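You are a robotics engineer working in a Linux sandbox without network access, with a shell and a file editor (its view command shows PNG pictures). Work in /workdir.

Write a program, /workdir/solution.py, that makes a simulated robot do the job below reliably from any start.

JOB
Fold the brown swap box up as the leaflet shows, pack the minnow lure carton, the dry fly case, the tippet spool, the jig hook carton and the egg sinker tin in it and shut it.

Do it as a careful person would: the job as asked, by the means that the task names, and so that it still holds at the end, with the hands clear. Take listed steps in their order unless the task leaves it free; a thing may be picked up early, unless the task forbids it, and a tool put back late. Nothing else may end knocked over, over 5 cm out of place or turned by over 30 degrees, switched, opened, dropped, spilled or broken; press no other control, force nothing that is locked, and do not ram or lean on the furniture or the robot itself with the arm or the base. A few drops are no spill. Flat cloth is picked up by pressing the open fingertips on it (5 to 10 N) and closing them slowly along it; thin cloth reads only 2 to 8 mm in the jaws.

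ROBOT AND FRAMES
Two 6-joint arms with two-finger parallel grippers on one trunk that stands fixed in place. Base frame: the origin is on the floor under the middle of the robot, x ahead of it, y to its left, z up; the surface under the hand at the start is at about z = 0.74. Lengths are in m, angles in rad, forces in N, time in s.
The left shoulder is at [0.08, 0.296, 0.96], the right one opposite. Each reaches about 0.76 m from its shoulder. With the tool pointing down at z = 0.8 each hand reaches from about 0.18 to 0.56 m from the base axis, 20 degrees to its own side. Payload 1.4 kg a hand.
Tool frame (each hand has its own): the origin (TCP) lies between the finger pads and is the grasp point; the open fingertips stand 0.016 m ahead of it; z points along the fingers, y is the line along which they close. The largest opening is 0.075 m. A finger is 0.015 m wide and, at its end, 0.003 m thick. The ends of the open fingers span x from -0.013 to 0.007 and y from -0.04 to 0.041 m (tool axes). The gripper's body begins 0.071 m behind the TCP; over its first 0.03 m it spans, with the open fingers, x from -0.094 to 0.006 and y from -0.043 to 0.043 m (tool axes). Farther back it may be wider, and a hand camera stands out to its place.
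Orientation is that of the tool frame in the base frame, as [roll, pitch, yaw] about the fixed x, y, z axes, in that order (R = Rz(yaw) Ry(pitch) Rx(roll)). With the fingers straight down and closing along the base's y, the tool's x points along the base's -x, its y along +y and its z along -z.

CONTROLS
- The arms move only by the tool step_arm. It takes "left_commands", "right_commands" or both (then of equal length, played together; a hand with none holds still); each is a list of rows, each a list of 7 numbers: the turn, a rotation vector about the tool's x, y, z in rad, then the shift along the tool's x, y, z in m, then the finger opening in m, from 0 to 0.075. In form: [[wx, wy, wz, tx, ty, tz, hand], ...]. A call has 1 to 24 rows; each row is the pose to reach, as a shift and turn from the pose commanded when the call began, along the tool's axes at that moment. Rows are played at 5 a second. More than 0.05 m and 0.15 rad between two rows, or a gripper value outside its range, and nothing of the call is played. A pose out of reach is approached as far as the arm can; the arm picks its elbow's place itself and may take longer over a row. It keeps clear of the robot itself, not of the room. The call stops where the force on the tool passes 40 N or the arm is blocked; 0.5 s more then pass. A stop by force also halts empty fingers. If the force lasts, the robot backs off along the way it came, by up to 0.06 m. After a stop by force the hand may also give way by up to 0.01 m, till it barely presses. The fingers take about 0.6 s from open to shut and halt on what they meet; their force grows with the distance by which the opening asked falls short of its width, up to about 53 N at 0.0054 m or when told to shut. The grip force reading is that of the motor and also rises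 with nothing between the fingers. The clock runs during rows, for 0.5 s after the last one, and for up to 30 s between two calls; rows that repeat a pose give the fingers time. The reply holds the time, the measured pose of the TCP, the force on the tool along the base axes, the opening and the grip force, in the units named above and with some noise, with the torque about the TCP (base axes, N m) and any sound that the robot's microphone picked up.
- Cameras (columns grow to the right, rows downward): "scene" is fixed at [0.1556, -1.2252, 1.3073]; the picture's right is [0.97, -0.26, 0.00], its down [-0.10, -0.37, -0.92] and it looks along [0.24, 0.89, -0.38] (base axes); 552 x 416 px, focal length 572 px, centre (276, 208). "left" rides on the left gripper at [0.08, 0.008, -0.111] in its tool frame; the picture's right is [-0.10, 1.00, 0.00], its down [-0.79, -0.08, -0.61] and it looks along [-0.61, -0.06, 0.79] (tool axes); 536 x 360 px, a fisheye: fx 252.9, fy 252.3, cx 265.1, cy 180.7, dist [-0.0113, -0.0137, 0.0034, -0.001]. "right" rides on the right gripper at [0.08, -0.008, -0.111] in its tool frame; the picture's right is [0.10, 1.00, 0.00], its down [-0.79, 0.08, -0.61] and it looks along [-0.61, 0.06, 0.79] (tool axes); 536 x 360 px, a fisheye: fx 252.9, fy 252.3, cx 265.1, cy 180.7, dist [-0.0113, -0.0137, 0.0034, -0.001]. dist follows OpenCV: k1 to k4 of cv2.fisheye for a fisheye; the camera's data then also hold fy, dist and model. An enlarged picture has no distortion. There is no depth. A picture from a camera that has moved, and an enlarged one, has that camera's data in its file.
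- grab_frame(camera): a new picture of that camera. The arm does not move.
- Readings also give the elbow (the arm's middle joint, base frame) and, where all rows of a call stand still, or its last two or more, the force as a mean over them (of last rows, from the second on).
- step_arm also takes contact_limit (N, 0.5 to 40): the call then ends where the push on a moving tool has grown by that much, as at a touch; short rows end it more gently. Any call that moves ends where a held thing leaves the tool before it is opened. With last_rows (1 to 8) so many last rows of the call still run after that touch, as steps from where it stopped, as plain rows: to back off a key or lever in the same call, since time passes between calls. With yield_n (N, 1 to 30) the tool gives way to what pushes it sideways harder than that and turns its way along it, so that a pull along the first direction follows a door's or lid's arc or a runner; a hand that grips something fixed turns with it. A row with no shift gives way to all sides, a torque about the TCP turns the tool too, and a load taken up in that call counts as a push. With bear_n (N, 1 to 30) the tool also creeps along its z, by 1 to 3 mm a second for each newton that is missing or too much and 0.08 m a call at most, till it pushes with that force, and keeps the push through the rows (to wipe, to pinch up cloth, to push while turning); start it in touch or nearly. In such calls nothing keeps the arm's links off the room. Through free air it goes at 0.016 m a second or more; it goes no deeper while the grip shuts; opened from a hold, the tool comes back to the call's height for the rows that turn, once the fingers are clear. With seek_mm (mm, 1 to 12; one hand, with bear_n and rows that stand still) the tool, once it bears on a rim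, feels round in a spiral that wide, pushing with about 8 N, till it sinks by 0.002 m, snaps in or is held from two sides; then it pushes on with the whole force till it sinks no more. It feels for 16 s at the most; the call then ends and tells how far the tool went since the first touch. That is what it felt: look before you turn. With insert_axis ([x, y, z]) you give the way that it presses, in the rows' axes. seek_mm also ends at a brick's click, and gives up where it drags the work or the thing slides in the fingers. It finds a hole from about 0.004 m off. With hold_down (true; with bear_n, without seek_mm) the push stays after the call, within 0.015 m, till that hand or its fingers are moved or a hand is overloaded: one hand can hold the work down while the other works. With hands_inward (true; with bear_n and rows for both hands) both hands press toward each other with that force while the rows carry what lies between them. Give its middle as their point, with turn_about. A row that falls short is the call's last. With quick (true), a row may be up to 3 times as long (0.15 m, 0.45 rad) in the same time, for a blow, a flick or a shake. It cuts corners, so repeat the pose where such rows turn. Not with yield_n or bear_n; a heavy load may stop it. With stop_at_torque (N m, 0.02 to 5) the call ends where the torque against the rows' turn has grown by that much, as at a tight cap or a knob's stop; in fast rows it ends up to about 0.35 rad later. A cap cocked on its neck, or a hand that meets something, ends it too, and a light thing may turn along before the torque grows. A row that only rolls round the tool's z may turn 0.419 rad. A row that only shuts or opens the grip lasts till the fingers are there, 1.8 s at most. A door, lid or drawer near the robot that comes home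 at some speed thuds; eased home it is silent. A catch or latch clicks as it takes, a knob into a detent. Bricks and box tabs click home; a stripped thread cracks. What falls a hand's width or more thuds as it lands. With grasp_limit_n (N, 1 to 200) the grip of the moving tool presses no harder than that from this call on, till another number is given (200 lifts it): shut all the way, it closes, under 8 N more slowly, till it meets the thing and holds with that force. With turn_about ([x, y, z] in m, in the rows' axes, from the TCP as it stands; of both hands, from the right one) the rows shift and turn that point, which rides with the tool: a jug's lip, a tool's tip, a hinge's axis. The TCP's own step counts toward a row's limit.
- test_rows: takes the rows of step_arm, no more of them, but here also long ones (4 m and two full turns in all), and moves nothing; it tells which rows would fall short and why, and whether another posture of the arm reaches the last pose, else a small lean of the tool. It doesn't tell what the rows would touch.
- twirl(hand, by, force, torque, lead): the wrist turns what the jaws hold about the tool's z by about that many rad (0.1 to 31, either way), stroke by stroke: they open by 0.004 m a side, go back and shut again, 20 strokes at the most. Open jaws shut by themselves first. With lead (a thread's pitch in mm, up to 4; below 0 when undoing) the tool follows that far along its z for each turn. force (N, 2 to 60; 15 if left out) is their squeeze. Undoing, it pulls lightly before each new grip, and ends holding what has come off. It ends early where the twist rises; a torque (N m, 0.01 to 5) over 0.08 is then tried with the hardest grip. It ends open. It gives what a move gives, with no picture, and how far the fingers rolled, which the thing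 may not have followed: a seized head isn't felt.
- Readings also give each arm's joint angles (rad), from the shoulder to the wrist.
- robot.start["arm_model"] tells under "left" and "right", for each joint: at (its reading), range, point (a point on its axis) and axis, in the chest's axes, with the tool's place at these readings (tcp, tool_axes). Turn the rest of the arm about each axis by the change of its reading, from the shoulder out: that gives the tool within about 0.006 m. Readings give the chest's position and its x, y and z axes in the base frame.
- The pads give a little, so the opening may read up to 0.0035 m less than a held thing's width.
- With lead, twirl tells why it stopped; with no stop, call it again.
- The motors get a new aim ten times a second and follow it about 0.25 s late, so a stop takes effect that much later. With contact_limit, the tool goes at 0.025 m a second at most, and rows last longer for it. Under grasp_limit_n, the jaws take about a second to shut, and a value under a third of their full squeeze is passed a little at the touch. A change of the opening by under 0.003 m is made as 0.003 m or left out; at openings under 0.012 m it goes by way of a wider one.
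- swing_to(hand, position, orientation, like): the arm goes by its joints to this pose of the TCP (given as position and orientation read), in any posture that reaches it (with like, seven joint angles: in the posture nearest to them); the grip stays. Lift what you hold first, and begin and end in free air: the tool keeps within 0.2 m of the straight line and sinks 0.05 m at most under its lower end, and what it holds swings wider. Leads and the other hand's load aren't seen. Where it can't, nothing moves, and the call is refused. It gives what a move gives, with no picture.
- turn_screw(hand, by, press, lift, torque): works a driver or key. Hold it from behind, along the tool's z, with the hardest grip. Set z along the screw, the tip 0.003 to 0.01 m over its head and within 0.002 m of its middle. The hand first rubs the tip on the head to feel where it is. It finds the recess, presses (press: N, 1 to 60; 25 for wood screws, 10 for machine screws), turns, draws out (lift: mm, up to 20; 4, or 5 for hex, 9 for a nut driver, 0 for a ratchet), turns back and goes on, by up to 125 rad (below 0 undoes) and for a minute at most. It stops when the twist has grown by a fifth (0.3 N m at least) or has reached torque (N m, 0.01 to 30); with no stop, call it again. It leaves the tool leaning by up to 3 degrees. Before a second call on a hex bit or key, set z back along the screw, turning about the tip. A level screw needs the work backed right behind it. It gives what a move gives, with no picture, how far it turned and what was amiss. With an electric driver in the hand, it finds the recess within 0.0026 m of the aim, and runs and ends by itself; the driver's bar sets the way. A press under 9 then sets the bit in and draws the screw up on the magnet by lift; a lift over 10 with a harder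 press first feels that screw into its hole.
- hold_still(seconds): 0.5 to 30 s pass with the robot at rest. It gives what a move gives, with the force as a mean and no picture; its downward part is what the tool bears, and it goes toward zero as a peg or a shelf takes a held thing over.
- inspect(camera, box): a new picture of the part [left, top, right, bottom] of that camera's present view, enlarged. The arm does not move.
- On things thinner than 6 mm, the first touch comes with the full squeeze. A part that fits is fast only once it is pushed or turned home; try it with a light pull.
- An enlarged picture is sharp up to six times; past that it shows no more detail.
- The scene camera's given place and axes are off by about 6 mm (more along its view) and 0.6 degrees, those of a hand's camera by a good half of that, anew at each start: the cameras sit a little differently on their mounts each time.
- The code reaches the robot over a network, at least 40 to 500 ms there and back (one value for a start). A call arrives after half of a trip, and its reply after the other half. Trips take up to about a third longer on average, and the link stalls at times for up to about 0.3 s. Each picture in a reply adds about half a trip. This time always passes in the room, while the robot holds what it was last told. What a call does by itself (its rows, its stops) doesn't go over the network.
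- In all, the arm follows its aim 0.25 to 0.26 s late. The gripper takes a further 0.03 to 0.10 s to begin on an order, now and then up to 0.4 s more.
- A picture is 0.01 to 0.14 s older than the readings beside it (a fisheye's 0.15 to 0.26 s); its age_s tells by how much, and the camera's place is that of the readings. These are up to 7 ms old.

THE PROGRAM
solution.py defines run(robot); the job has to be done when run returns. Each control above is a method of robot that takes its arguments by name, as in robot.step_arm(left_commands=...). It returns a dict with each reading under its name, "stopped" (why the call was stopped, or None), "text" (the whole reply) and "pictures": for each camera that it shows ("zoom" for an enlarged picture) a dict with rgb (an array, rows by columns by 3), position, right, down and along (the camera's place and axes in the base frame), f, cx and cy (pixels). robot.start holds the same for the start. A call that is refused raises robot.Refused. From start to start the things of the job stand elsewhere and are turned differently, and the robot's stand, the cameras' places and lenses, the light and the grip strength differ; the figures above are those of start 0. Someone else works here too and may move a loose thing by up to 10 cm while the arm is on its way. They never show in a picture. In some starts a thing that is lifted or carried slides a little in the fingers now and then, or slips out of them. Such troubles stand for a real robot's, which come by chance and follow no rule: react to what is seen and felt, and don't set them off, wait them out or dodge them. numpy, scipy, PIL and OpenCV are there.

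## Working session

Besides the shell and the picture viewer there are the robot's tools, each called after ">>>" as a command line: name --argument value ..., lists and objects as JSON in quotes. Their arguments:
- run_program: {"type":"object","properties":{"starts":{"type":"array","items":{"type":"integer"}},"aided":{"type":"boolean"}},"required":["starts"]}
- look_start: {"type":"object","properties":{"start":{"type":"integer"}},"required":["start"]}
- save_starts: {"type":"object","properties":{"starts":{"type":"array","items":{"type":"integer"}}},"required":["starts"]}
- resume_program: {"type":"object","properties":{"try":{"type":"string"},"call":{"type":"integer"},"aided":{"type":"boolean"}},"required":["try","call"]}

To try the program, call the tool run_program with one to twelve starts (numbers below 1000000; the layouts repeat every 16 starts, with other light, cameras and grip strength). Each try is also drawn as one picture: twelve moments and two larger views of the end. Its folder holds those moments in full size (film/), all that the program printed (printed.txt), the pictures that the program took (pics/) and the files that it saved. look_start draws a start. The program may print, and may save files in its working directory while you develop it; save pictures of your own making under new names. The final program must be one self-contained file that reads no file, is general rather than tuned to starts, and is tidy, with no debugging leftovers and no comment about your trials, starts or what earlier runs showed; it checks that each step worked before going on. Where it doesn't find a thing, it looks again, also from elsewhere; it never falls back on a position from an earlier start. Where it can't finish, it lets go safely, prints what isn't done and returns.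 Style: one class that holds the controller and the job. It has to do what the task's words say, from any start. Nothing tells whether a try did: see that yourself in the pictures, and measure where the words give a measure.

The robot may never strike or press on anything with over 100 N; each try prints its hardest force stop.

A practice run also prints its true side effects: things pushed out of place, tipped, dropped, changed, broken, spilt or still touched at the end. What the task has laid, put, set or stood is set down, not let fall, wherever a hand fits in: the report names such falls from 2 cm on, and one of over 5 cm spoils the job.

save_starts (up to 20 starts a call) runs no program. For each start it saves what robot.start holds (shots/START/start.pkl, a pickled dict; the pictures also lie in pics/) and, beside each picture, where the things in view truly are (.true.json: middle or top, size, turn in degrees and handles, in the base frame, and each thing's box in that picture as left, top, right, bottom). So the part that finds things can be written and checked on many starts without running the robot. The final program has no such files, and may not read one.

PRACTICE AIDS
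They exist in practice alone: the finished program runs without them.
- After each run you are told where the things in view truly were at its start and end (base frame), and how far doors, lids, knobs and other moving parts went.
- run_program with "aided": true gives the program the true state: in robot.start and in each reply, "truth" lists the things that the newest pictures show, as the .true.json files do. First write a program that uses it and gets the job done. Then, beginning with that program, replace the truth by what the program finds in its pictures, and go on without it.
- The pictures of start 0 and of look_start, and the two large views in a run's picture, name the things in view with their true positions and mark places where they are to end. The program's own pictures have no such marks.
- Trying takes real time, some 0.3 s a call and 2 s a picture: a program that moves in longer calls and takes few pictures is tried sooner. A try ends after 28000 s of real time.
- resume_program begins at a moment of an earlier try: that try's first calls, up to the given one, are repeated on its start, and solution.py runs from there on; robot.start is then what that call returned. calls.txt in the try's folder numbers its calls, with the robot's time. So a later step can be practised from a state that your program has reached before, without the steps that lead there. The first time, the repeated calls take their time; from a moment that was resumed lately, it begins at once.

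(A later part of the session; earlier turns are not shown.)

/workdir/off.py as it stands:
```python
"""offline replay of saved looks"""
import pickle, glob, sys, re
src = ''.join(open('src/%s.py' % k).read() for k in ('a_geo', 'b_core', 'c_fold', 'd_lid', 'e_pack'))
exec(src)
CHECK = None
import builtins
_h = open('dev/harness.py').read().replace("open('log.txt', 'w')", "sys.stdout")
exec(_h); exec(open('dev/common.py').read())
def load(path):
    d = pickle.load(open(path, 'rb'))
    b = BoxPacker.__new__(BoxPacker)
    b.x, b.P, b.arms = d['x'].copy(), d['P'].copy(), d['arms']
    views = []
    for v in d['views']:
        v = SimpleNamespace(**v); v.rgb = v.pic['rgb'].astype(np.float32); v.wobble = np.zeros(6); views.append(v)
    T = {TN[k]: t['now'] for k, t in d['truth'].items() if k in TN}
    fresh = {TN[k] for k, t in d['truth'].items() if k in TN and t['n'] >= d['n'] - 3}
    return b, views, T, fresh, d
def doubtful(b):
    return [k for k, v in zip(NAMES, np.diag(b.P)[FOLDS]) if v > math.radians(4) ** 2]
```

View /workdir/v/a.jpg

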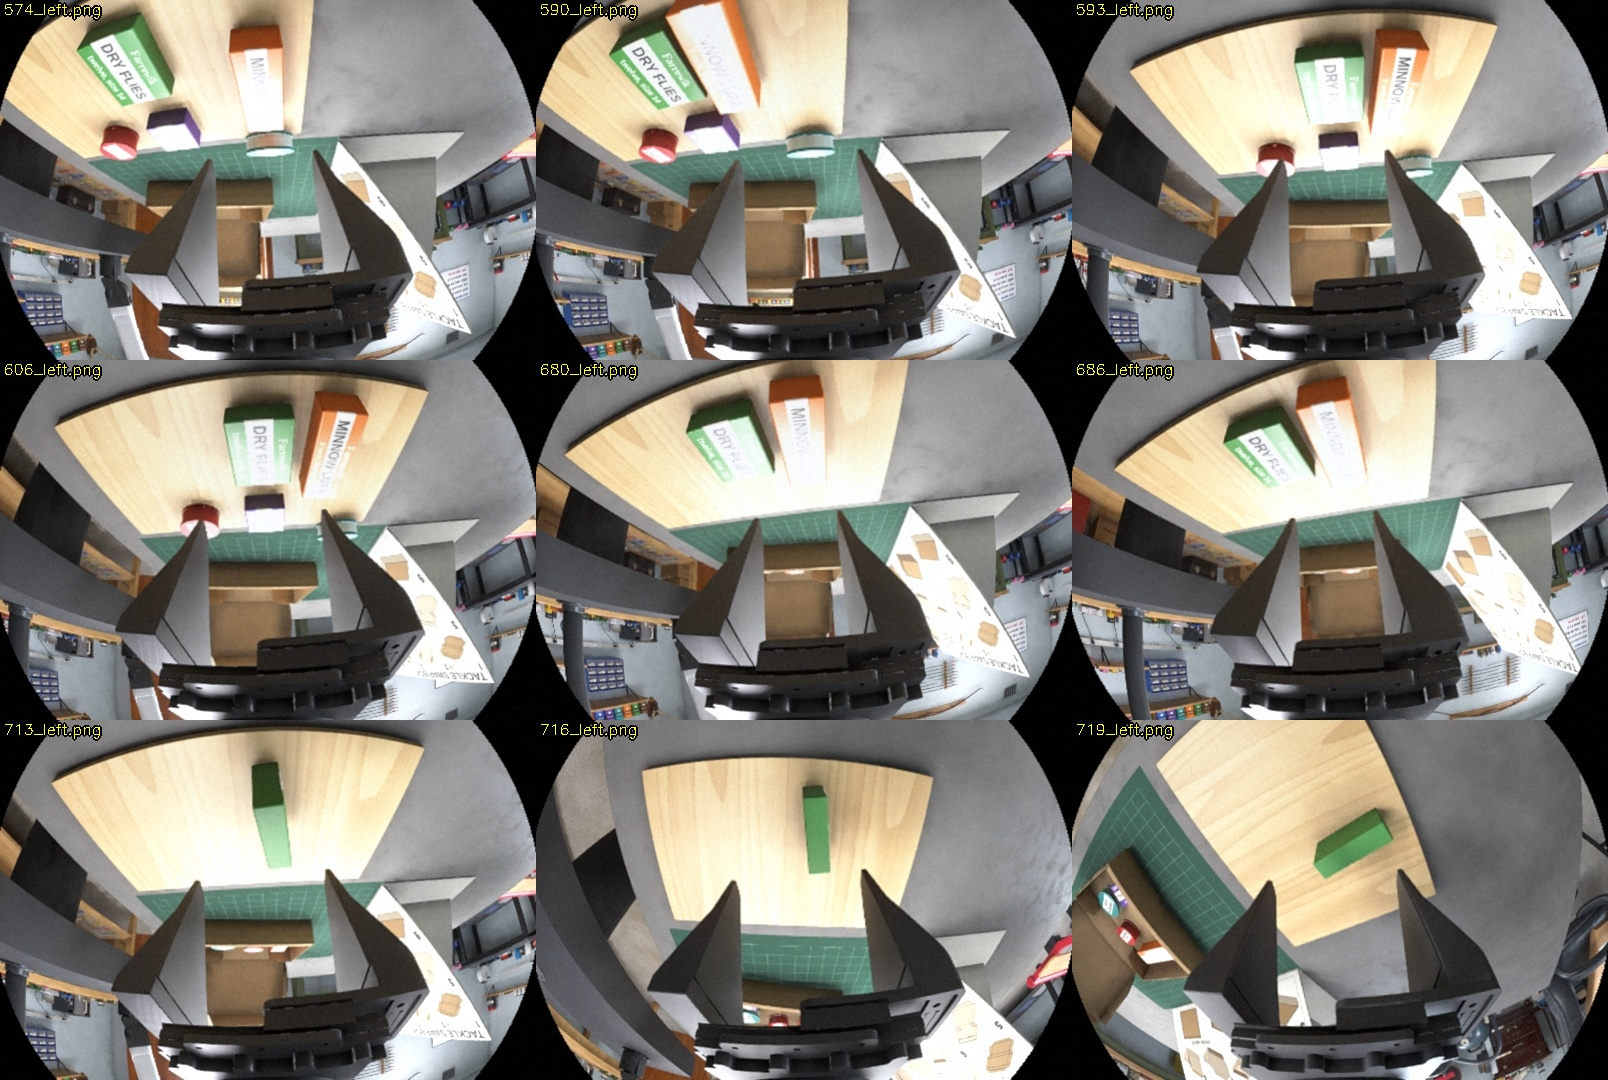

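```bash
cd /workdir && cat exp/f2.py; cat rc.py; cat t32.py; ls exp | tr '\n' ' '
```

```text
SNAPS = ()
def main(b):
    steps(b)
import sys, pickle, glob, numpy as np
import importlib.util
run, st, a, b_ = sys.argv[1], sys.argv[2], int(sys.argv[3]), int(sys.argv[4])
hand = sys.argv[5] if len(sys.argv) > 5 else 'right'
d = glob.glob('runs/%s_start%s' % (run, st))[0]
ns = {}
exec(open('src/a_geo.py').read() + ''.join(open(f).read() for f in sorted(glob.glob('src/[b-z]_*.py'))), ns)
globals().update(ns)
np.set_printoptions(suppress=True, linewidth=200)
ms = sorted(glob.glob(d + '/m_*.pkl'))
ms = [m for m in ms if int(m.split('/')[-1].split('_')[1]) > a] or ms[-1:]
m = pickle.load(open((ms or [d + '/ck_find.pkl'])[0], 'rb'))
b = BoxPacker.__new__(BoxPacker); b.x = m['x']; b.arms = m['arms']
for r in pickle.load(open(d + '/recs.pkl', 'rb')):
    if r[0] == hand and len(r) > 5 and a <= r[5] <= b_:
        arm = b.arms[hand]; arm.q_sent, arm.q, arm.gap = r[1], r[2], r[6]
        p, R = b.tool(hand); ps, Rs = b.tool(hand, r[1])
        print(r[5], 'tip', ((p - [0, 0, TABLE]) * 1e3).round(1), 'cmd-', ((ps - p) * 1e3).round(0), 'z', R[:, 2].round(2), 'yz %.1f' % np.degrees(np.arcsin(R[2, 1])), 'dq', ((r[1] - r[2]) * 1e3).round(0), 'F', r[3], 'ff', r[7][:3].round(1), 'gap', r[6])
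if len(sys.argv) > 6:
  for r in pickle.load(open(d + '/recs.pkl', 'rb')):
    if r[0] == hand and len(r) > 5 and a <= r[5] <= b_:
        for q in (r[2], r[1]):
            balls, radii = arm_balls(b.arms[hand], q, r[6])
            dp = np.linalg.norm(balls - np.clip(balls, *PLATFORM), axis=1) - radii
            b.arms[hand].q = q; sb, sr = shoulder_balls(b.arms[hand]); da = ((np.linalg.norm(balls[:, None] - sb, axis=2) - sr).min(1) - radii)[:29]
            print(r[5], 'plat', dp.argmin(), (dp.min() * 1e3).round(), balls[dp.argmin()].round(3), 'axis', da.argmin(), (da.min() * 1e3).round(), balls[da.argmin()].round(3), 'q', q.round(2), forward(b.arms[hand], q)[2][2].round(2))
"""t32.py RUN/START/N:initial ... : detector on one view"""
from off import *
from t23 import tile
tiles=[]
for a in sys.argv[1:]:
    k,i=a.split(':'); r,s,n=k.split('/'); b,views,T,fresh,d=load('runs/%s_start%s/g_%04d.pkl'%(r,s,int(n))); v=views[0]; b.home=d['home']; b.goods={}
    name=[g for g in GOODS if g[0]==i][0]; t=d['truth'][name]; off=b.x[:2]-d['truth']['brown swap box']['centre'][:2]
    sc,sh,pl=b.spot(v,name,vec(*(t['centre'][:2]+off),t['yaw']-90)); print(a,round(sc,2),round(sh,2),((pl[:2]-t['centre'][:2]-off)*1e3).round())
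    tiles.append(tile(b,v,name,sc,pl,250))
while len(tiles)%6: tiles.append(0*tiles[0])
cv2.imwrite('v/a.jpg',np.vstack([np.hstack(tiles[i:i+6]) for i in range(0,len(tiles),6)]))
e10.py e11.py e11b.py e12.py e13.py e14.py e15.py e16.py e17.py e18.py e19.py e20.py e21.py e22.py e23.py e24.py e25.py e26.py e27.py e28.py e4.py e5.py e6.py e7.py e8.py e9.py f1.py f2.py 
```

```bash
cd /workdir && cat src/b_core.py
```

```text
class Failed(Exception):
    """A step of the job could not be done."""


class BoxPacker:
    """Estimates the arms' errors and the state of the box from pictures, and does the job."""

    def __init__(self, robot):
        self.robot = robot
        self.arms = {}
        chest = vec(*robot.start["chest position"])
        for hand in HANDS:
            model = robot.start["arm_model"][hand]
            limits = np.array(model["range"])[JOINTS]
            self.arms[hand] = SimpleNamespace(
                at=np.array(model["at"])[JOINTS], low=limits[:, 0] + 0.04, high=limits[:, 1] - 0.04,
                points=np.array(model["point"])[JOINTS] + chest, axes=unit(np.array(model["axis"])[JOINTS]),
                tcp=np.array(model["tcp"]) + chest, tool=squared(np.array(model["tool_axes"]).T),
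                drag=vec(0.004, 0.013, 0.009, 0.009, 0.010, 0.007), way=np.zeros(6), grip=OPEN, wrench=np.zeros(6), in_step=True)
        for arm in self.arms.values():
            arm.low[2] = ELBOW
            rest_pose(arm)
        self.take_readings(robot.start)
        for hand, arm in self.arms.items():
            arm.sent = arm.read
            arm.q_sent = arm.q.copy()
            arm.q_aim = arm.q.copy()
        self.x = np.zeros(STATES)
        spread = np.zeros(STATES)
        spread[BOX] = 0.02, 0.02, 0.002, 1e-4, 1e-4, 0.05
        spread[FOLDS] = 1e-4
        spread[SCENE] = 0.012, 0.012, 0.012, 0.008, 0.008, 0.008
        for part in ARM.values():
            spread[part.joints] = np.radians([1, 1.8, 1.8, 1.8, 1.5, 1.5, .15, .2, .4, .4, .3, .3, .2, .1, .1, .1, .1, .1])
            spread[part.foot] = 0.002
            spread[part.mount] = 0.005, 0.005, 0.005, 0.0035, 0.0035, 0.0035
        self.P = np.diag(spread ** 2)
        self.x[2] = TABLE
        self.home = None
        self.scene = robot.start["pictures"]["scene"]
        self.clicked = False
        self.last_ranges = {}
        self.goods = {}
        self.laid = {}
        self.calibrated = set()

    # ------------------------------------------------------------------ readings and frames

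    def take_readings(self, reply):
        for hand, arm in self.arms.items():
            arm.read = (vec(*reply[hand + "_position"]), Rotation.from_euler("xyz", reply[hand + "_orientation"]).as_matrix())
            arm.q = np.array(reply[hand + "_joint angles"])[JOINTS]
            arm.gap = reply[hand + "_finger_gap"]
            arm.force = vec(*reply[hand + "_ft_force"])

    def true_joints(self, hand, q, slack):
        return q + error_terms(self.arms[hand], q, slack) @ self.x[ARM[hand].joints]

    def slack(self, hand):
        arm = self.arms[hand]
        return np.tanh((arm.q_sent - arm.q) / 0.003)

    def tool(self, hand, q=None):
        """Where the middle between the fingertips truly is, and the tool's axes."""
        arm = self.arms[hand]
        p, R, _, _ = forward(arm, self.true_joints(hand, arm.q if q is None else q, self.slack(hand)))
        return p + self.x[ARM[hand].foot] + TIP * R[:, 2], R

    def finger(self, hand, finger):
        """Where the inner edge of one fingertip truly is."""
        p, R = self.tool(hand)
        return p + finger * self.arms[hand].gap / 2 * R[:, 1]

    def balls(self, hand):
        arm = self.arms[hand]
        return arm_balls(arm, self.true_joints(hand, arm.q, np.zeros(6)), arm.gap)

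    def box_frame(self):
        return self.x[0:3].copy(), rot(self.x[3:6])

    def world(self, point, R=None):
        """A point, or a pose, of the box frame in the base frame."""
        origin, turn = self.box_frame()
        p = origin + np.asarray(point, float) @ turn.T
        return p if R is None else (p, turn @ R)

    def local(self, point):
        origin, turn = self.box_frame()
        return (np.asarray(point, float) - origin) @ turn

    def angle(self, name):
        return math.degrees(self.x[FOLDS][NAMES.index(name)])

    def expect(self, name, degrees, spread):
        """Replace what is known about a crease."""
        i = FOLDS.start + NAMES.index(name)
        self.x[i] = math.radians(degrees)
        self.P[i, :] = self.P[:, i] = 0
        self.P[i, i] = math.radians(spread) ** 2

    def relax(self, degrees, *names):
        """Allow for creases having given."""
        k = [FOLDS.start + NAMES.index(name) for name in names]
        self.P[k, k] += math.radians(degrees) ** 2

    def loosen(self, shift, degrees):
        """Allow for the box having slid."""
        self.P[[0, 1, 5], [0, 1, 5]] += vec(shift, shift, math.radians(degrees)) ** 2

    # ------------------------------------------------------------------ motion

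    def solve(self, hand, tip, R):
        """The joint readings at which the fingertips truly are at a pose, and the room left to their limits."""
        arm = self.arms[hand]
        q, room = inverse(arm, tip - TIP * R[:, 2] - self.x[ARM[hand].foot], R)
        q = 2 * q - self.true_joints(hand, q, np.zeros(6))
        return np.clip(q, arm.low, arm.high), min(room + 0.04, (q - arm.low).min(), (arm.high - q).min())

    def aimed(self, hand):
        """Where the middle between the fingertips was last sent, and the tool's axes."""
        arm = self.arms[hand]
        p, R, _, _ = forward(arm, self.true_joints(hand, arm.q_aim, np.zeros(6)))
        return p + self.x[ARM[hand].foot] + TIP * R[:, 2], R

    def line(self, hand, poses, step=None):
        """Rows (joint angles, opening, wrench and its joint torques) along straight lines through poses, or one for each."""
        arm = self.arms[hand]
        grip, wrench = arm.grip, arm.wrench
        p0, R0 = self.aimed(hand)
        rows = []
        for target in poses:
            R, gap = R0 if target.R is None else target.R, grip if target.gap is None else target.gap
            lever = R @ (target.at + vec(0, target.finger * gap / 2, 0))
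            p = p0 if target.p is None else target.p - lever
            push = np.r_[target.force, np.cross(lever, target.force)]
            turn = unrot(R0.T @ R)
            n = 1 if step is None else max(1, math.ceil(max(
                np.linalg.norm(p - p0) / step, np.linalg.norm(turn) / min(0.09, 12 * step),
                np.linalg.norm((push - wrench)[:3]) / 4) - 0.01))
            for t in np.arange(1, n + 1) / n:
                tip, load = p0 + (p - p0) * t, wrench + (push - wrench) * t
                q, reach = self.solve(hand, tip, R0 @ rot(turn * t))
                if reach < (-0.02 if step is None else -0.3):
                    raise Failed("the %s hand does not reach %s" % (hand, np.round(p, 3)))
                tcp, _, points, joints = forward(arm, q)
                give = np.c_[np.cross(joints, tip - points), joints] @ load / STIFFNESS
                give *= LEAD / max(LEAD, np.linalg.norm(forward(arm, q + give)[0] - tcp))
                rows.append(SimpleNamespace(q=q, grip=grip + (gap - grip) * t, wrench=load, give=give,
                                            reach=min(reach, (q + give - arm.low).min(), (arm.high - q - give).min())))
            p0, R0, grip, wrench = p, R, gap, push
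        return rows

    def play(self, plans, **options):
        """Run rows, leading each joint by its friction and by the torque asked of it. Tells whether they all ran."""
        leads = {}
        for hand, rows in plans.items():
            arm, leads[hand] = self.arms[hand], []
            last = arm.q_aim if arm.wrench.any() else arm.q
            for row in rows:
                moving = np.abs(row.q - last) > 0.0015
                arm.way = np.where(moving, np.sign(row.q - last), arm.way)
                last = np.where(moving, row.q, last)
                lead = row.q + arm.way * (arm.drag - self.x[ARM[hand].joints][12:]) + row.give
                leads[hand].append((np.clip(lead, arm.low - 0.015, arm.high + 0.015), row.grip))
            arm.q_aim, arm.wrench = rows[-1].q, rows[-1].wrench
        return self.send(leads, **options)

    def send(self, plans, **options):
        """Send rows of commanded joint angles as they are."""
        poses = {hand: [(*self.arms[hand].sent, self.arms[hand].q_sent, self.arms[hand].grip)] for hand in plans}
        for i in range(max(map(len, plans.values()))):
            steps, parts = {}, 1
            for hand, rows in plans.items():
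                (p0, R0, q0, _), (q, grip) = poses[hand][-1], rows[min(i, len(rows) - 1)]
                p, R = forward(self.arms[hand], q)[:2]
                parts = max(parts, math.ceil(max(np.linalg.norm(p - p0) / 0.045, np.linalg.norm(unrot(R0.T @ R)) / 0.13)))
                steps[hand] = q0, q, grip
            for hand, (q0, q1, grip) in steps.items():
                poses[hand] += [(*forward(self.arms[hand], q)[:2], q, grip) for q in np.linspace(q0, q1, parts + 1)[1:]]
        poses = {hand: rows[1:] for hand, rows in poses.items()}
        count = max(map(len, poses.values()))
        for first in range(0, count, 24):
            commands = {}
            for hand, rows in poses.items():
                p0, R0 = self.arms[hand].sent
                commands[hand + "_commands"] = [
                    [*map(float, unrot(R0.T @ R)), *map(float, (p - p0) @ R0), float(np.clip(grip, 0, OPEN))]
                    for p, R, _, grip in rows[first:first + 24]]
            reply = self.robot.step_arm(**commands, **options)
            for hand, rows in poses.items():
                arm = self.arms[hand]
                p, R, arm.q_sent, arm.grip = rows[first:first + 24][-1]
                arm.sent = (p, R)
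            if not self.heed(reply) or "out of reach" in reply["text"]:
                self.recover(plans, HANDS if reply["stopped"] else plans)
                return False
        return True

    def heed(self, reply):
        """Take in a reply. Tells whether its call ran without a stop."""
        self.take_readings(reply)
        self.clicked |= "heard: click" in reply["text"]
        self.note(reply)
        return not reply["stopped"]

    def dwell(self, seconds):
        if not self.heed(self.robot.hold_still(seconds=seconds)):
            self.recover((), HANDS)

    def recover(self, moving, halted):
        """Go on from where halted arms stand; one that was only holding takes up its load again."""
        loads = {hand: self.arms[hand].wrench[:3] for hand in halted if hand not in moving and self.arms[hand].wrench.any()}
        for hand in halted:
            self.synchronise(hand)
        for hand, force in loads.items():
            self.move(hand, pose(force=0.93 * force))

    def synchronise(self, hand):
        """Make the robot's command known again by sending a hand to where it is, if the robot allows it there."""
        arm = self.arms[hand]
        p, R = arm.read
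        try:
            arm.in_step = self.heed(self.robot.swing_to(
                hand=hand, position=p.tolist(), orientation=Rotation.from_matrix(R).as_euler("xyz").tolist(), like=np.insert(arm.q, 2, 0).tolist()))
        except self.robot.Refused:
            arm.in_step = False
        self.remark("sync", hand, arm.in_step)
        arm.sent, arm.q_sent, arm.q_aim, arm.wrench = arm.read, arm.q.copy(), arm.q.copy(), np.zeros(6)

    def note(self, reply):
        pass

    def move(self, hand, *poses, step=0.025, **options):
        return self.play({hand: self.line(hand, poses, step)}, **options)

    def together(self, paths, **options):
        """Take both hands through poses in step, a row for each."""
        return self.play({hand: self.line(hand, poses) for hand, poses in paths.items()}, **options)

    def miss(self, hand):
        """How far the fingertips are from where they were sent."""
        return self.tool(hand)[0] - self.aimed(hand)[0]

    def settle(self, hand, within=0.001):
        """In free air, trim the command joint by joint till the hand is where it was sent."""
        arm = self.arms[hand]
        for attempt in range(5):
            lead = arm.q_sent - arm.q
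            if attempt == 0:
                trailing = lead * arm.way > 0.3 * arm.drag
                arm.drag = np.where(trailing, 0.8 * arm.drag + 0.2 * np.minimum(np.abs(lead), 2 * arm.drag), arm.drag)
            if np.linalg.norm(self.miss(hand)) < within:
                break
            short = arm.q_aim - self.x[ARM[hand].joints][12:] * self.slack(hand) - arm.q
            onward = short * lead > 0
            trim = np.where(onward, arm.q_sent + short, arm.q + short + np.sign(short) * 0.85 * arm.drag)
            off = np.abs(short) > 0.0012
            arm.way = np.where(off, np.sign(short), arm.way)
            trim = np.clip(trim, arm.q - 0.01 - 2 * arm.drag, arm.q + 0.01 + 2 * arm.drag)
            self.send({hand: [(np.where(off, trim, arm.q_sent), arm.grip)]})

    def reach(self, hand, *poses, step=0.025, within=0.001):
        ran = self.move(hand, *poses, step=step)
        self.settle(hand, within)
        return ran

    def follow(self, hand, poses, limit=18, guided=np.zeros(3), lost=np.inf):
        """Push through poses one by one, adding the force that the fingertips' lag shows to be missing,
        except in a direction in which the work guides them. Tells whether they kept within a distance."""
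        arm, extra = self.arms[hand], np.zeros(3)
        for target in poses:
            force = target.force + extra
            force *= min(1, limit / (np.linalg.norm(force) + 1e-9))
            self.move(hand, pose(target.p, target.R, target.gap, force, target.finger, target.at), step=0.005)
            _, _, points, joints = forward(arm, arm.q)
            J = np.cross(joints, self.tool(hand)[0] - points).T
            free = np.eye(3) - np.outer(guided, guided)
            give = free @ (J / STIFFNESS) @ J.T @ free + 5e-4 * np.eye(3)
            extra = free @ (force - target.force) - 0.7 * np.linalg.solve(give, free @ self.miss(hand))
            self.trace(hand, force)
            if np.linalg.norm(self.miss(hand)) > lost:
                return False
        return True

    def trace(self, hand, force):
        pass

    def spotted(self, *what):
        pass

    def probe(self, hand, tag):
        pass

    def remark(self, *words):
        pass

    def surroundings(self, hand, working=False):
        """A function that tells the room between an arm at some joint angles and all that it may not touch;
        at work, it may touch the box, and the table with its fingers."""
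        arm, (others, sizes) = self.arms[hand], map(np.concatenate, zip(self.balls(OTHER[hand]), shoulder_balls(self.arms[OTHER[hand]])))
        card = None if working else cKDTree(self.card_points())
        error = self.true_joints(hand, arm.q, np.zeros(6)) - arm.q

        def room(q, gap, give=0):
            balls, radii = arm_balls(arm, q + error, gap)
            asked = arm_balls(arm, q + give, gap)[0] if np.any(give) else balls
            height = balls[:, 2] - np.interp(balls[:, 1] - self.home[1], (0.18, 0.22), (TABLE, TABLE + 0.03))
            distances = [np.linalg.norm(b - np.clip(b, *PLATFORM), axis=1) for b in (balls, asked)]
< truncated lines 311-567 >
...) for k in (-1, -.5, 0, .5, 1)) / 5 \
            if len(uv) else np.zeros((0, len(d), 3))
        slope = 2 * ndimage.gaussian_filter1d(colour, 2 * max(0.65, reach / 8), axis=1, order=1)
        fall, steep = -slope[..., 0], np.linalg.norm(slope, axis=2) / 1.6
        inside = np.roll(colour, 4, 1)
        brown = np.clip(((inside[..., 0] - inside[..., 1:].max(2)) / (inside.sum(2) + 30) + 0.02) / 0.03, 0.1, 1)
        later = np.minimum(np.arange(len(d)) + np.round(2 * np.maximum(width, 0)).astype(int)[:, None], len(d) - 1)
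        second = np.where(np.isinf(behind)[:, None], 0.4 * np.take_along_axis(steep, later, 1), -np.take_along_axis(fall, later, 1))
        score = brown * np.where(on_table[:, None], fall, np.where(width[:, None] > 1.2, fall + second, steep))
        J = np.c_[np.cross(gain, points - eye), -gain] @ twist
        J[:, BOX] = np.c_[gain, np.cross(points - self.x[:3], gain)]
        pivots = np.einsum("pij,pj->pi", turns, [p.pivot for p in PANELS.values()]) + shifts
        hinges = np.einsum("pij,pj->pi", turns, [p.axis for p in PANELS.values()])
        J[:, FOLDS] = ANCESTRY[panel] * np.einsum("npi,ni->np", np.cross(hinges, points[:, None] - pivots), gain)
        spread = np.where(on_table, 0.8, np.hypot(1.2, 0.0012 * np.linalg.norm(gain, axis=1)) * np.where(cut, 1, 1.5))
        use = ~(cut & (np.abs(behind - 1) < 0.04) & (normal[:, 2] > 0.9) & (points[:, 2] < self.x[2] + 0.007))
        return SimpleNamespace(d=d, score=np.where(np.abs(d) <= reach + 0.75, score, 0)[use], J=J[use], spread=spread[use],
                               uv=uv[use], n=n[use], points=points[use], outline=np.isinf(behind)[use])

    def box_edges(self, view, reach, panels):
        edges = view.edges = self.edge_profiles(view, reach, panels)
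        k = np.where(np.abs(edges.d) <= reach + 0.25, edges.score, -1e9).argmax(1)
        a, b, c = (edges.score[np.arange(len(k)), k + i] for i in (-1, 0, 1))
        offset = edges.d[k] + 0.25 * np.clip((a - c) / np.minimum(a - 2 * b + c, -1e-9), -1, 1)
        view.good = good = (b >= a) & (b >= c) & (b > 5 / max(1, reach / 6))
        return edges.J[good], offset[good], edges.spread[good]

    def top_view(self, view, xs, ys, z):
        """A picture laid onto a level plane, and which of it is seen."""
        eye, axes, _ = self.camera(view)
        grid = np.stack([*np.meshgrid(xs, ys, indexing="ij"), np.full((len(xs), len(ys)), z)], -1)
        uv = project(view.pic, (grid - eye) @ axes)
        return sample(view.rgb, uv), self.unhidden(view, uv)

    def find_blank(self, views):
        """Rough place of the flat blank: where its shape best covers card colour and leaves other colours around."""
        cell = 0.005
        xs, ys = np.arange(-0.1, 1.1, cell), np.arange(-1.0, 0.8, cell)
        evidence = np.zeros((len(xs), len(ys)), np.float32)
        for view in views:
            top, seen = self.top_view(view, xs, ys, TABLE + CARD)
            red, green, blue = np.moveaxis(top, 2, 0)
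            warm = np.clip((red - blue) / (top.sum(2) + 30), -0.1, 0.1) + 2 * np.clip((red - green) / (top.sum(2) + 30), -0.1, 0)
            warm += 0.05 * np.log(red + 20)
            evidence += seen * np.clip((warm - np.median(warm[seen])) / 0.08, -1.5, 1)
        best = (-np.inf,)
        for yaw in range(-30, 31, 3):
            shape = np.zeros((141, 141), np.uint8)
            for panel in PANELS.values():
                cv2.fillPoly(shape, [np.round((panel.outline @ rz(yaw)[:2, :2].T)[:, ::-1] / cell + 70).astype(np.int32)], 1)
            rim = cv2.dilate(shape, np.ones((9, 9), np.uint8)) - shape
            inside = shape - 0.7 * cv2.erode(shape, np.ones((11, 11), np.uint8))
            score = cv2.matchTemplate(evidence, (inside / inside.sum() - rim / rim.sum()).astype(np.float32), cv2.TM_CCORR)
            i, j = np.unravel_index(score.argmax(), score.shape)
            best = max(best, (score[i, j], xs[i + 70], ys[j + 70], yaw))
        self.x[[0, 1, 5]] = best[1], best[2], math.radians(best[3])
        return best[0]

    def likely_places(self, views, span, panels=None):
        """Places of the box, up to a span from the estimate, at which its outline best parts card colour from others."""
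        shifts, turns = np.arange(-span, span + 0.001, 0.004), np.arange(-250 * min(span, 0.12), 250 * min(span, 0.12) + 1, 2)
        grid = np.stack([*np.meshgrid(shifts, shifts, indexing="ij"), np.zeros((len(shifts),) * 2)], -1).reshape(-1, 1, 3)
        score, origin = np.zeros((len(turns), len(grid))), self.x[:3]
        for view in views:
            edges, (eye, axes, _) = self.edge_profiles(view, 1, panels), self.camera(view)
            points, n = edges.points[edges.outline][::2], edges.n[edges.outline][::2]
            if len(points) > 5:
                width = 0.003 * view.pic["f"] / np.linalg.norm(points - eye, axis=1)[:, None]
                smooth = cv2.GaussianBlur(view.rgb, (0, 0), 0.5 * width.mean())
                warmth = smooth @ np.float32([1.5, -1, -0.5]) / (smooth.sum(2) + 30)
                for k, turn in enumerate(turns):
                    uv = project(view.pic, ((points - origin) @ rz(turn).T + origin - eye + grid) @ axes)
                    contrast = sample(warmth, uv - width * n) - sample(warmth, uv + width * n)
                    score[k] += (np.clip(contrast / 0.12, -1, 1) * self.unhidden(view, uv)).sum(1)
        score = (score - 100 * np.linalg.norm(grid[:, 0], axis=1) - 0.2 * np.abs(turns)[:, None]).reshape(len(turns), len(shifts), -1)
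        peaks = np.argwhere(score == ndimage.maximum_filter(score, 5))
        peaks = sorted(peaks, key=lambda peak: -score[tuple(peak)])[:3]
        return [self.x[[0, 1, 5]] + (shifts[i], shifts[j], math.radians(turns[k])) for k, i, j in peaks]

    def likely_angles(self, views, ranges):
        """Angles of some creases, within their ranges, at which the box's edges agree best with the pictures."""
        k, step = [FOLDS.start + NAMES.index(name) for name in ranges], 0.04 * len(ranges)
        grid = np.stack(np.meshgrid(*[np.arange(math.radians(low), math.radians(high) + step / 2, step)
                                      for low, _, high in ranges.values()], indexing="ij"), -1)
        score = np.zeros(grid.shape[:-1])
        for cell in np.ndindex(score.shape):
            self.x[k] = grid[cell]
            for view in views:
                edges = self.edge_profiles(view, 5 * len(k))
                play = np.minimum(1.5 + np.abs(edges.J[:, k]).max(1) * step / 2, 5 * len(k))
                peaks = edges.score * (edges.score == ndimage.maximum_filter1d(edges.score, 9))
                strength = np.where(np.abs(edges.d) <= play[:, None], peaks, 0).max(1, initial=0)
                score[cell] += (np.clip(strength * len(k) / 10 - 0.2, 0, 1) - 0.35 - 0.02 * play).sum()
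        peaks = sorted(map(tuple, np.argwhere(score == ndimage.maximum_filter(score, 3))), key=lambda cell: -score[cell])
        return [np.degrees(grid[cell]) for cell in peaks[:2 * len(k) + 1]]

    def fit_box(self, view, least=0.5, place=None, panels=None):
        """Fit the box in a picture; keep the result only if enough of its edges agree. Tells how many did, of how many."""
        x, P = self.x.copy(), self.P.copy()
        J = self.edge_profiles(view, 1, panels).J[:, :STATES]
        if len(J) < 30:
            return vec(0, 0)
        doubt = np.sqrt(np.einsum("ni,ij,nj->n", J, P, J)).mean() if place is None else 2
        residuals = self.fit(view, lambda view, reach: self.box_edges(view, reach, panels),
                             [r for r in (24, 14, 8) if r < 4 * doubt + 5] + [4, 2.5, 2.5], place)
        count = vec((np.abs(residuals) < view.edges.spread[view.good]).sum(), len(view.good))
        if count[0] < least * count[1]:
            self.x, self.P = x, P
        return count

    def match(self, views, span, ranges):
        """Find the box within a span of its estimate, and some creases within their ranges. Tells the share of its edges
        that agree, and by how many edges these angles beat quite different ones."""
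        def attempt(place, angles, panels=None):
            self.x, self.P, count = x.copy(), P.copy(), vec(0, 0)
            self.x[[0, 1, 5]] = place
            for name, angle in zip(ranges, angles):
                self.expect(name, angle, 2)
            for view in views:
                view.wobble = np.zeros(6)
                self.loosen(0.002, 1)
                count += self.fit_box(view, 0.5 if panels is None else 0.3, panels=panels)
            angles = vec(*map(self.angle, ranges))
            return SimpleNamespace(x=self.x, P=self.P, angles=angles, share=count[0] / max(count[1], 60),
                                   score=count[0] - 0.5 * count[1] - min(4, np.abs(angles - usual).sum() / 4))

        x, P, usual, tries = self.x.copy(), self.P.copy(), [angle for _, angle, _ in ranges.values()], []
        sure = ~ANCESTRY[:, [NAMES.index(name) for name in ranges]].any(1)
        for place in self.likely_places(views, span, sure):
            options = [usual]
            if ranges:
                place = attempt(place, usual, sure).x[[0, 1, 5]]
                options += self.likely_angles(views, ranges)
            tries += [attempt(place, angles) for angles in options]
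            best = max(tries, key=lambda one: one.score)
            if best.share > 0.8:
                break
        self.x, self.P = (best.x, best.P) if best.share > AGREEING else (x, P)
        return best.share, best.score - max((one.score for one in tries if np.abs(one.angles - best.angles).sum() > 10), default=-np.inf)

    def doubts(self):
        """The ranges of the creases that a mishap may have changed: the back wall's and the lid's once the tray is locked,
        till then those that were last looked for, unless they have been folded beyond them since."""
        ranges = dict(back=(0, 0, 91), lid=(0, 0, 95)) if self.clicked else self.last_ranges
        return {name: (low, self.angle(name), high) for name, (low, _, high) in ranges.items() if low - 6 < self.angle(name) < high + 3}

    def look(self, *hands, **ranges):
        """Bring the estimate up to date from the scene camera and some hands' cameras; for one or two creases that have
        changed, give the least, the usual and the greatest angle. Where that isn't clear, search wider, then from elsewhere."""
        self.loosen(0.004, 2)
        self.last_ranges = ranges or self.last_ranges
        for name, (_, usual, _) in ranges.items():
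            self.expect(name, usual, 2)
        for attempt in range(3):
            views = [self.zoom(self.world((0, -0.05, 0.04)), 0.26 + 0.05 * attempt)] + [self.shoot(hand) for hand in hands]
            share, lead = self.match(views, 0.016, ranges)
            if share <= AGREEING:
                self.loosen(0.02, 8)
                share, lead = self.match(views, 0.11, ranges)
            if share > AGREEING and (lead > 6 or attempt or not hands):
                return
            spot = self.crease(min(ranges)).point if share > AGREEING else self.world((0, 0.06 * attempt - 0.03, 0))
            ranges = ranges if share > AGREEING else self.doubts()
            for hand in hands:
                self.oversee(hand, spot, 0.12)
        raise Failed("the box is not to be made out")

    def oversee(self, hand, point, least, turn=0, tilt=0, sway=0):
        """Go to the nearest pose in free air, from some distance on, in which a hand's camera has a point between
        the open fingers. Tells whether there is one."""
        room, (x, y, _) = self.surroundings(hand), point - self.arms[hand].points[0]
        for distance in least + np.arange(0, 0.13, 0.02):
            steep = max(tilt, np.clip((math.hypot(x, y) + 0.5 * distance - 0.48) / 0.0045, 0, 50))
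            R = rz(math.degrees(math.atan2(y, x))) @ ry(-steep) @ rx(sway) @ rz(turn) @ DOWN
            q, reach = self.solve(hand, point - distance * R[:, 2], R)
            if reach > 0.03 and room(q, OPEN) > 0.03:
                try:
                    self.swing(hand, pose(point - distance * R[:, 2], R, OPEN))
                    return True
                except Failed:
                    pass
        return False

    def survey(self, hand):
        """After a mishap, find the box and its doubtful creases again from above."""
        self.relax(3, *(name for name in NAMES[1:] if self.angle(name) > 3))
        self.oversee(hand, self.world((0, -0.03, 0.03)), 0.15)
        self.look(hand, **self.doubts())

    def calibrate(self, hand):
        """Learn an arm's errors from pictures of the blank in several postures."""
        def agrees(place=None):
            agree, count = self.fit_box(view, 0.7, place)
            return agree >= max(30, 0.7 * count)

        if hand in self.calibrated:
            return
        self.withdraw(OTHER[hand])
        mount, agreed, side = ARM[hand].mount, 0, np.sign(PARK[hand][1])
        for x, y, distance, turn, tilt, sway in (
                (-.02, 0, .13, 0, 0, 0), (-.02, -.02, .08, 60, 20, 25), (0, .03, .08, 95, 10, -25), (.06, .03, .13, 0, 40, 0),
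                (0, .01, .06, -50, 20, -30), (-.03, .05, .1, -90, 0, 20), (-.03, .03, .04, 0, 10, 0), (.02, .07, .07, -60, 0, 0),
                (.02, .07, .07, 60, 0, 0), (.04, .05, .1, 20, 0, -20), (.04, .05, .1, -20, 0, 20)):
            if agreed < 7 and self.oversee(hand, self.world((x, side * y, 0)), distance, turn, tilt, sway):
                view = self.shoot(hand)
                self.fit(view, self.finger_edges, [14, 8, 4, 2, 2] if self.P[mount, mount][4, 4] > 0.001 ** 2 else [2, 2])
                if agrees():
                    agreed += 1
                else:
                    self.look()
                    agreed += any(map(agrees, [None] + self.likely_places([view], 0.04)))
        if agreed < 3:
            raise Failed("the %s hand's camera does not make out the blank" % hand)
        self.calibrated.add(hand)

    def find(self):
        """Find the flat blank, first in the pictures at hand, then from above."""
        views = [self.view(camera, self.robot.start["pictures"][camera]) for camera in ("scene", "right")]
        x, P = self.x.copy(), self.P.copy()
        for spot in ((0.42, -0.2), (0.42, -0.35), (0.42, -0.05)):
            for rough in (views, views[:1], views[1:]):
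                self.x, self.P = x.copy(), P.copy()
                self.find_blank(rough)
                self.home = self.x[:3].copy()
                counts = sum(self.fit_box(view, 0.7) for view in views[::-1])
                if counts[0] > 0.8 * max(counts[1], 150):
                    self.home = self.x[:3].copy()
                    return
            self.move("right", pose(vec(*spot, 0.95), lean(0, 20), OPEN))
            views = [self.view("scene", self.robot.grab_frame(camera="scene")["pictures"]["scene"]), self.shoot("right")]
        raise Failed("the blank is not in sight")
```

```bash
cd /workdir && sed -n 300,470p src/b_core.py
```

```text
        """A function that tells the room between an arm at some joint angles and all that it may not touch;
        at work, it may touch the box, and the table with its fingers."""
        arm, (others, sizes) = self.arms[hand], map(np.concatenate, zip(self.balls(OTHER[hand]), shoulder_balls(self.arms[OTHER[hand]])))
        card = None if working else cKDTree(self.card_points())
        error = self.true_joints(hand, arm.q, np.zeros(6)) - arm.q

        def room(q, gap, give=0):
            balls, radii = arm_balls(arm, q + error, gap)
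            asked = arm_balls(arm, q + give, gap)[0] if np.any(give) else balls
            height = balls[:, 2] - np.interp(balls[:, 1] - self.home[1], (0.18, 0.22), (TABLE, TABLE + 0.03))
            distances = [np.linalg.norm(b - np.clip(b, *PLATFORM), axis=1) for b in (balls, asked)]
            distances += [(self.home + (0.197, 0, 0) - balls) @ EASEL, (np.linalg.norm(balls[:, None] - others, axis=2) - sizes).min(1)]
            distances.append(np.linalg.norm(balls - np.minimum(balls, 0.97) * UP - arm.points[0] * (1, 1, 0), axis=1) - 0.04)
            distances.append(np.linalg.norm(balls[:, :2], axis=1) - 0.03)
            if working:
                height[:FINGER_BALLS] = np.inf
            else:
                distances.append(card.query(balls)[0] - CARD)
            return (np.min(distances + [height], 0) - radii).min()

        return room

    def best_fit(self, hand, paths, enough=0.0):
        """The reach and room that the first list of poses with enough of them has to spare, or the best; and that list."""
        room, best = self.surroundings(hand, working=True), (-np.inf, None)
        for poses in paths:
            try:
                rows = self.line(hand, poses)
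            except Failed:
                continue
            spare = min(min(row.reach / 4 - 0.012, room(row.q, row.grip, row.give) - 0.009) for row in rows)
            if spare > best[0]:
                best = spare, poses
            if spare > enough:
                break
        return best

    def first_fit(self, hand, paths, enough=0.0):
        spare, poses = self.best_fit(hand, paths, enough)
        if spare < -0.014:
            raise Failed("the %s hand has no room to work" % hand)
        self.remark("fit", hand, round(spare, 3))
        return poses

    def route(self, nodes, room, margin):
        """The shortest free way from the first to the second of some joint angles, by way of the others."""
        needs = [min(margin, room(q) - 0.003) for q in nodes]
        cost, checked = np.linalg.norm((np.array(nodes)[:, None] - nodes) * (1, 1, 1, 0.5, 0.5, 0.3), axis=2) + 0.05, set()

        def free(i, j):
            span = np.abs(nodes[i] - nodes[j]).max()
            return all(room(nodes[i] + (nodes[j] - nodes[i]) * t) >
                       min(margin, needs[i] + 0.04 * t * span, needs[j] + 0.04 * (1 - t) * span)
                       for t in np.linspace(0, 1, 3 + int(span / 0.04))[1:-1])

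        while True:
            lengths, onward = dijkstra(cost, indices=1, return_predecessors=True)
            if np.isinf(lengths[0]):
                return None
            legs = [(0, onward[0])]
            while legs[-1][1] != 1:
                legs.append((legs[-1][1], onward[legs[-1][1]]))
            blocked = [leg for leg in legs if leg not in checked and not free(*leg)]
            if not blocked:
                return [q for i, j in legs for q in [*np.linspace(nodes[i], nodes[j], 2 + int(np.abs(nodes[i] - nodes[j]).max() / 0.1))[1:], nodes[j]]]
            checked.update(legs)
            for i, j in blocked:
                cost[i, j] = cost[j, i] = np.inf

    def swing(self, hand, target, margin=0.02):
        """Go to a pose through free air, joint by joint, by way of other poses where something is in the way."""
        arm, room, goal = self.arms[hand], self.surroundings(hand), self.line(hand, [target])[0]
        ends, gap, random = [arm.q_aim, goal.q], max(goal.grip, arm.grip), np.random.default_rng(0)
        vias = [inverse(arm, p - back * R[:, 2] + rise * UP, R)[0] for p, R in (forward(arm, q)[:2] for q in ends)
                for back, rise in ((0.05, 0), (0.12, 0), (0.2, 0), (0, 0.06), (0, 0.15), (0.1, 0.1), (0.12, 0.2), (0.2, 0.12))]
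        vias.append(self.solve(hand, PARK[hand], DOWN)[0])
        for _ in range(4):
            vias = [q for q in np.clip(vias, arm.low, arm.high) if room(q, gap) > margin]
            way = self.route([arm.q_aim, goal.q] + vias, lambda q: room(q, gap), margin)
            if way and self.play({hand: [SimpleNamespace(q=q, grip=goal.grip if 2 * i >= len(way) else gap, wrench=np.zeros(6), give=0)
                                         for i, q in enumerate(way)]}):
                if arm.in_step and np.abs(arm.q_sent - arm.q)[[0, 4, 5]].max() < 0.03:
                    return
                self.synchronise(hand)
                self.move(hand, target)
                return
            if not arm.in_step:
                self.move(hand, pose(self.tool(hand)[0] + (0.02, 0, 0.02)))
            vias += [q + random.normal(0, spread, 6) for q in ends for spread in np.linspace(0.05, 0.35, 30)]
        raise Failed("the %s hand finds no free way to %s" % (hand, np.round(target.p, 3)))

    def approach(self, hand, paths, look=None):
        """Go to the start of the first fitting path and look from there, till things are where they were thought to be.
        Gives the path as it is then."""
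        def begins_here(path):
            return max(np.linalg.norm(path[0].p - start.p) / 0.12, np.linalg.norm(unrot(path[0].R.T @ start.R))) < 0.1 + 0.05 * attempt

        poses = self.first_fit(hand, paths())
        for attempt in range(5):
            start = poses[0]
            self.swing(hand, start)
            (look or self.look)(hand)
            options = list(paths())
            poses, (spare, close) = self.first_fit(hand, options), self.best_fit(hand, filter(begins_here, options))
            if spare > min(0, self.best_fit(hand, [poses])[0]) - 0.005:
                return close
        raise Failed("things do not keep still")

    # ------------------------------------------------------------------ pictures

    def shoot(self, hand):
        arm = self.arms[hand]
        self.send({hand: [(arm.q_sent, arm.grip)]})
        return self.view(hand, self.robot.grab_frame(camera=hand)["pictures"][hand])

    def zoom(self, point, half):
        """An enlarged scene picture of the room around a point."""
        pic = self.scene
        Q = (point - pic["position"]) @ np.c_[pic["right"], pic["down"], pic["along"]]
        middle, size = project(pic, Q), vec(1, 0.75) * half * pic["f"] / Q[2]
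        box = np.clip([middle - size, middle + size], 0, pic["rgb"].shape[1::-1]).astype(int).ravel().tolist()
        return self.view("scene", self.robot.inspect(camera="scene", box=box)["pictures"]["zoom"])

    def view(self, camera, pic):
        """A picture with all that is needed to place its camera."""
        view = SimpleNamespace(camera=camera, pic=pic, rgb=pic["rgb"].astype(np.float32), wobble=np.zeros(6))
        view.hidden = np.zeros(pic["rgb"].shape[:2], np.uint8)
        balls = [self.balls(hand) for hand in HANDS if hand != camera] + [shoulder_balls(arm) for arm in self.arms.values()]
        view.balls, view.radii = (np.concatenate(part) for part in zip(*balls))
        if camera in HANDS:
            arm = self.arms[camera]
            view.q, view.gap, view.terms = arm.q, arm.gap, error_terms(arm, arm.q, self.slack(camera))
            p, R = self.mount(camera)
            for part in finger_parts(arm.gap):
                dense = (part[:, None, None] + (part[None, :, None] - part[:, None, None]) * vec(0, .33, .66)[:, None]).reshape(-1, 3)
                cv2.fillConvexPoly(view.hidden, cv2.convexHull(project(pic, (dense - p) @ R).astype(np.int32)), 1)
            margin = 9 if self.P[ARM[camera].mount, ARM[camera].mount][4, 4] < 0.001 ** 2 else 25
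            view.hidden = cv2.dilate(view.hidden, np.ones((margin, margin), np.uint8))
            rows, columns = np.indices(view.hidden.shape)
            view.hidden[np.hypot(columns - pic["cx"], rows - pic["cy"]) > 250] = 1
        view.hidden[:3], view.hidden[-3:], view.hidden[:, :3], view.hidden[:, -3:] = 1, 1, 1, 1
        return view

    def mount(self, hand):
        p, R = camera_mount(hand)
        error = self.x[ARM[hand].mount]
        return p + error[3:], rot(error[:3]) @ R

    def camera(self, view):
        """Place and axes of a picture's camera, and how its turn and shift depend on the state and the wobble."""
        J = np.zeros((6, STATES + 6))
        if view.camera == "scene":
            pic = view.pic
            J[:, SCENE] = np.eye(6)
            axes = squared(np.c_[pic["right"], pic["down"], pic["along"]])
            return vec(*pic["position"]) + self.x[SCENE][3:], rot(self.x[SCENE][:3]) @ axes, J
        part = ARM[view.camera]
        p, R, points, axes = forward(self.arms[view.camera], view.q + view.terms @ self.x[part.joints])
        offset, turn = self.mount(view.camera)
        eye = p + R @ offset
        J[:, part.joints] = np.r_[axes.T, np.cross(axes, eye - points).T] @ view.terms
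        J[3:, part.foot] = np.eye(3)
        J[:, part.mount] = np.kron(np.eye(2), R)
        J[:, STATES:] = np.eye(6)
        return eye + self.x[part.foot] + view.wobble[3:], rot(view.wobble[:3]) @ R @ turn, J

    def unhidden(self, view, uv):
        height, width = view.hidden.shape
        return view.hidden[np.clip(uv[..., 1], 0, height - 1).astype(int), np.clip(uv[..., 0], 0, width - 1).astype(int)] == 0

    def normals(self, pic, Q, tangent, outward):
```

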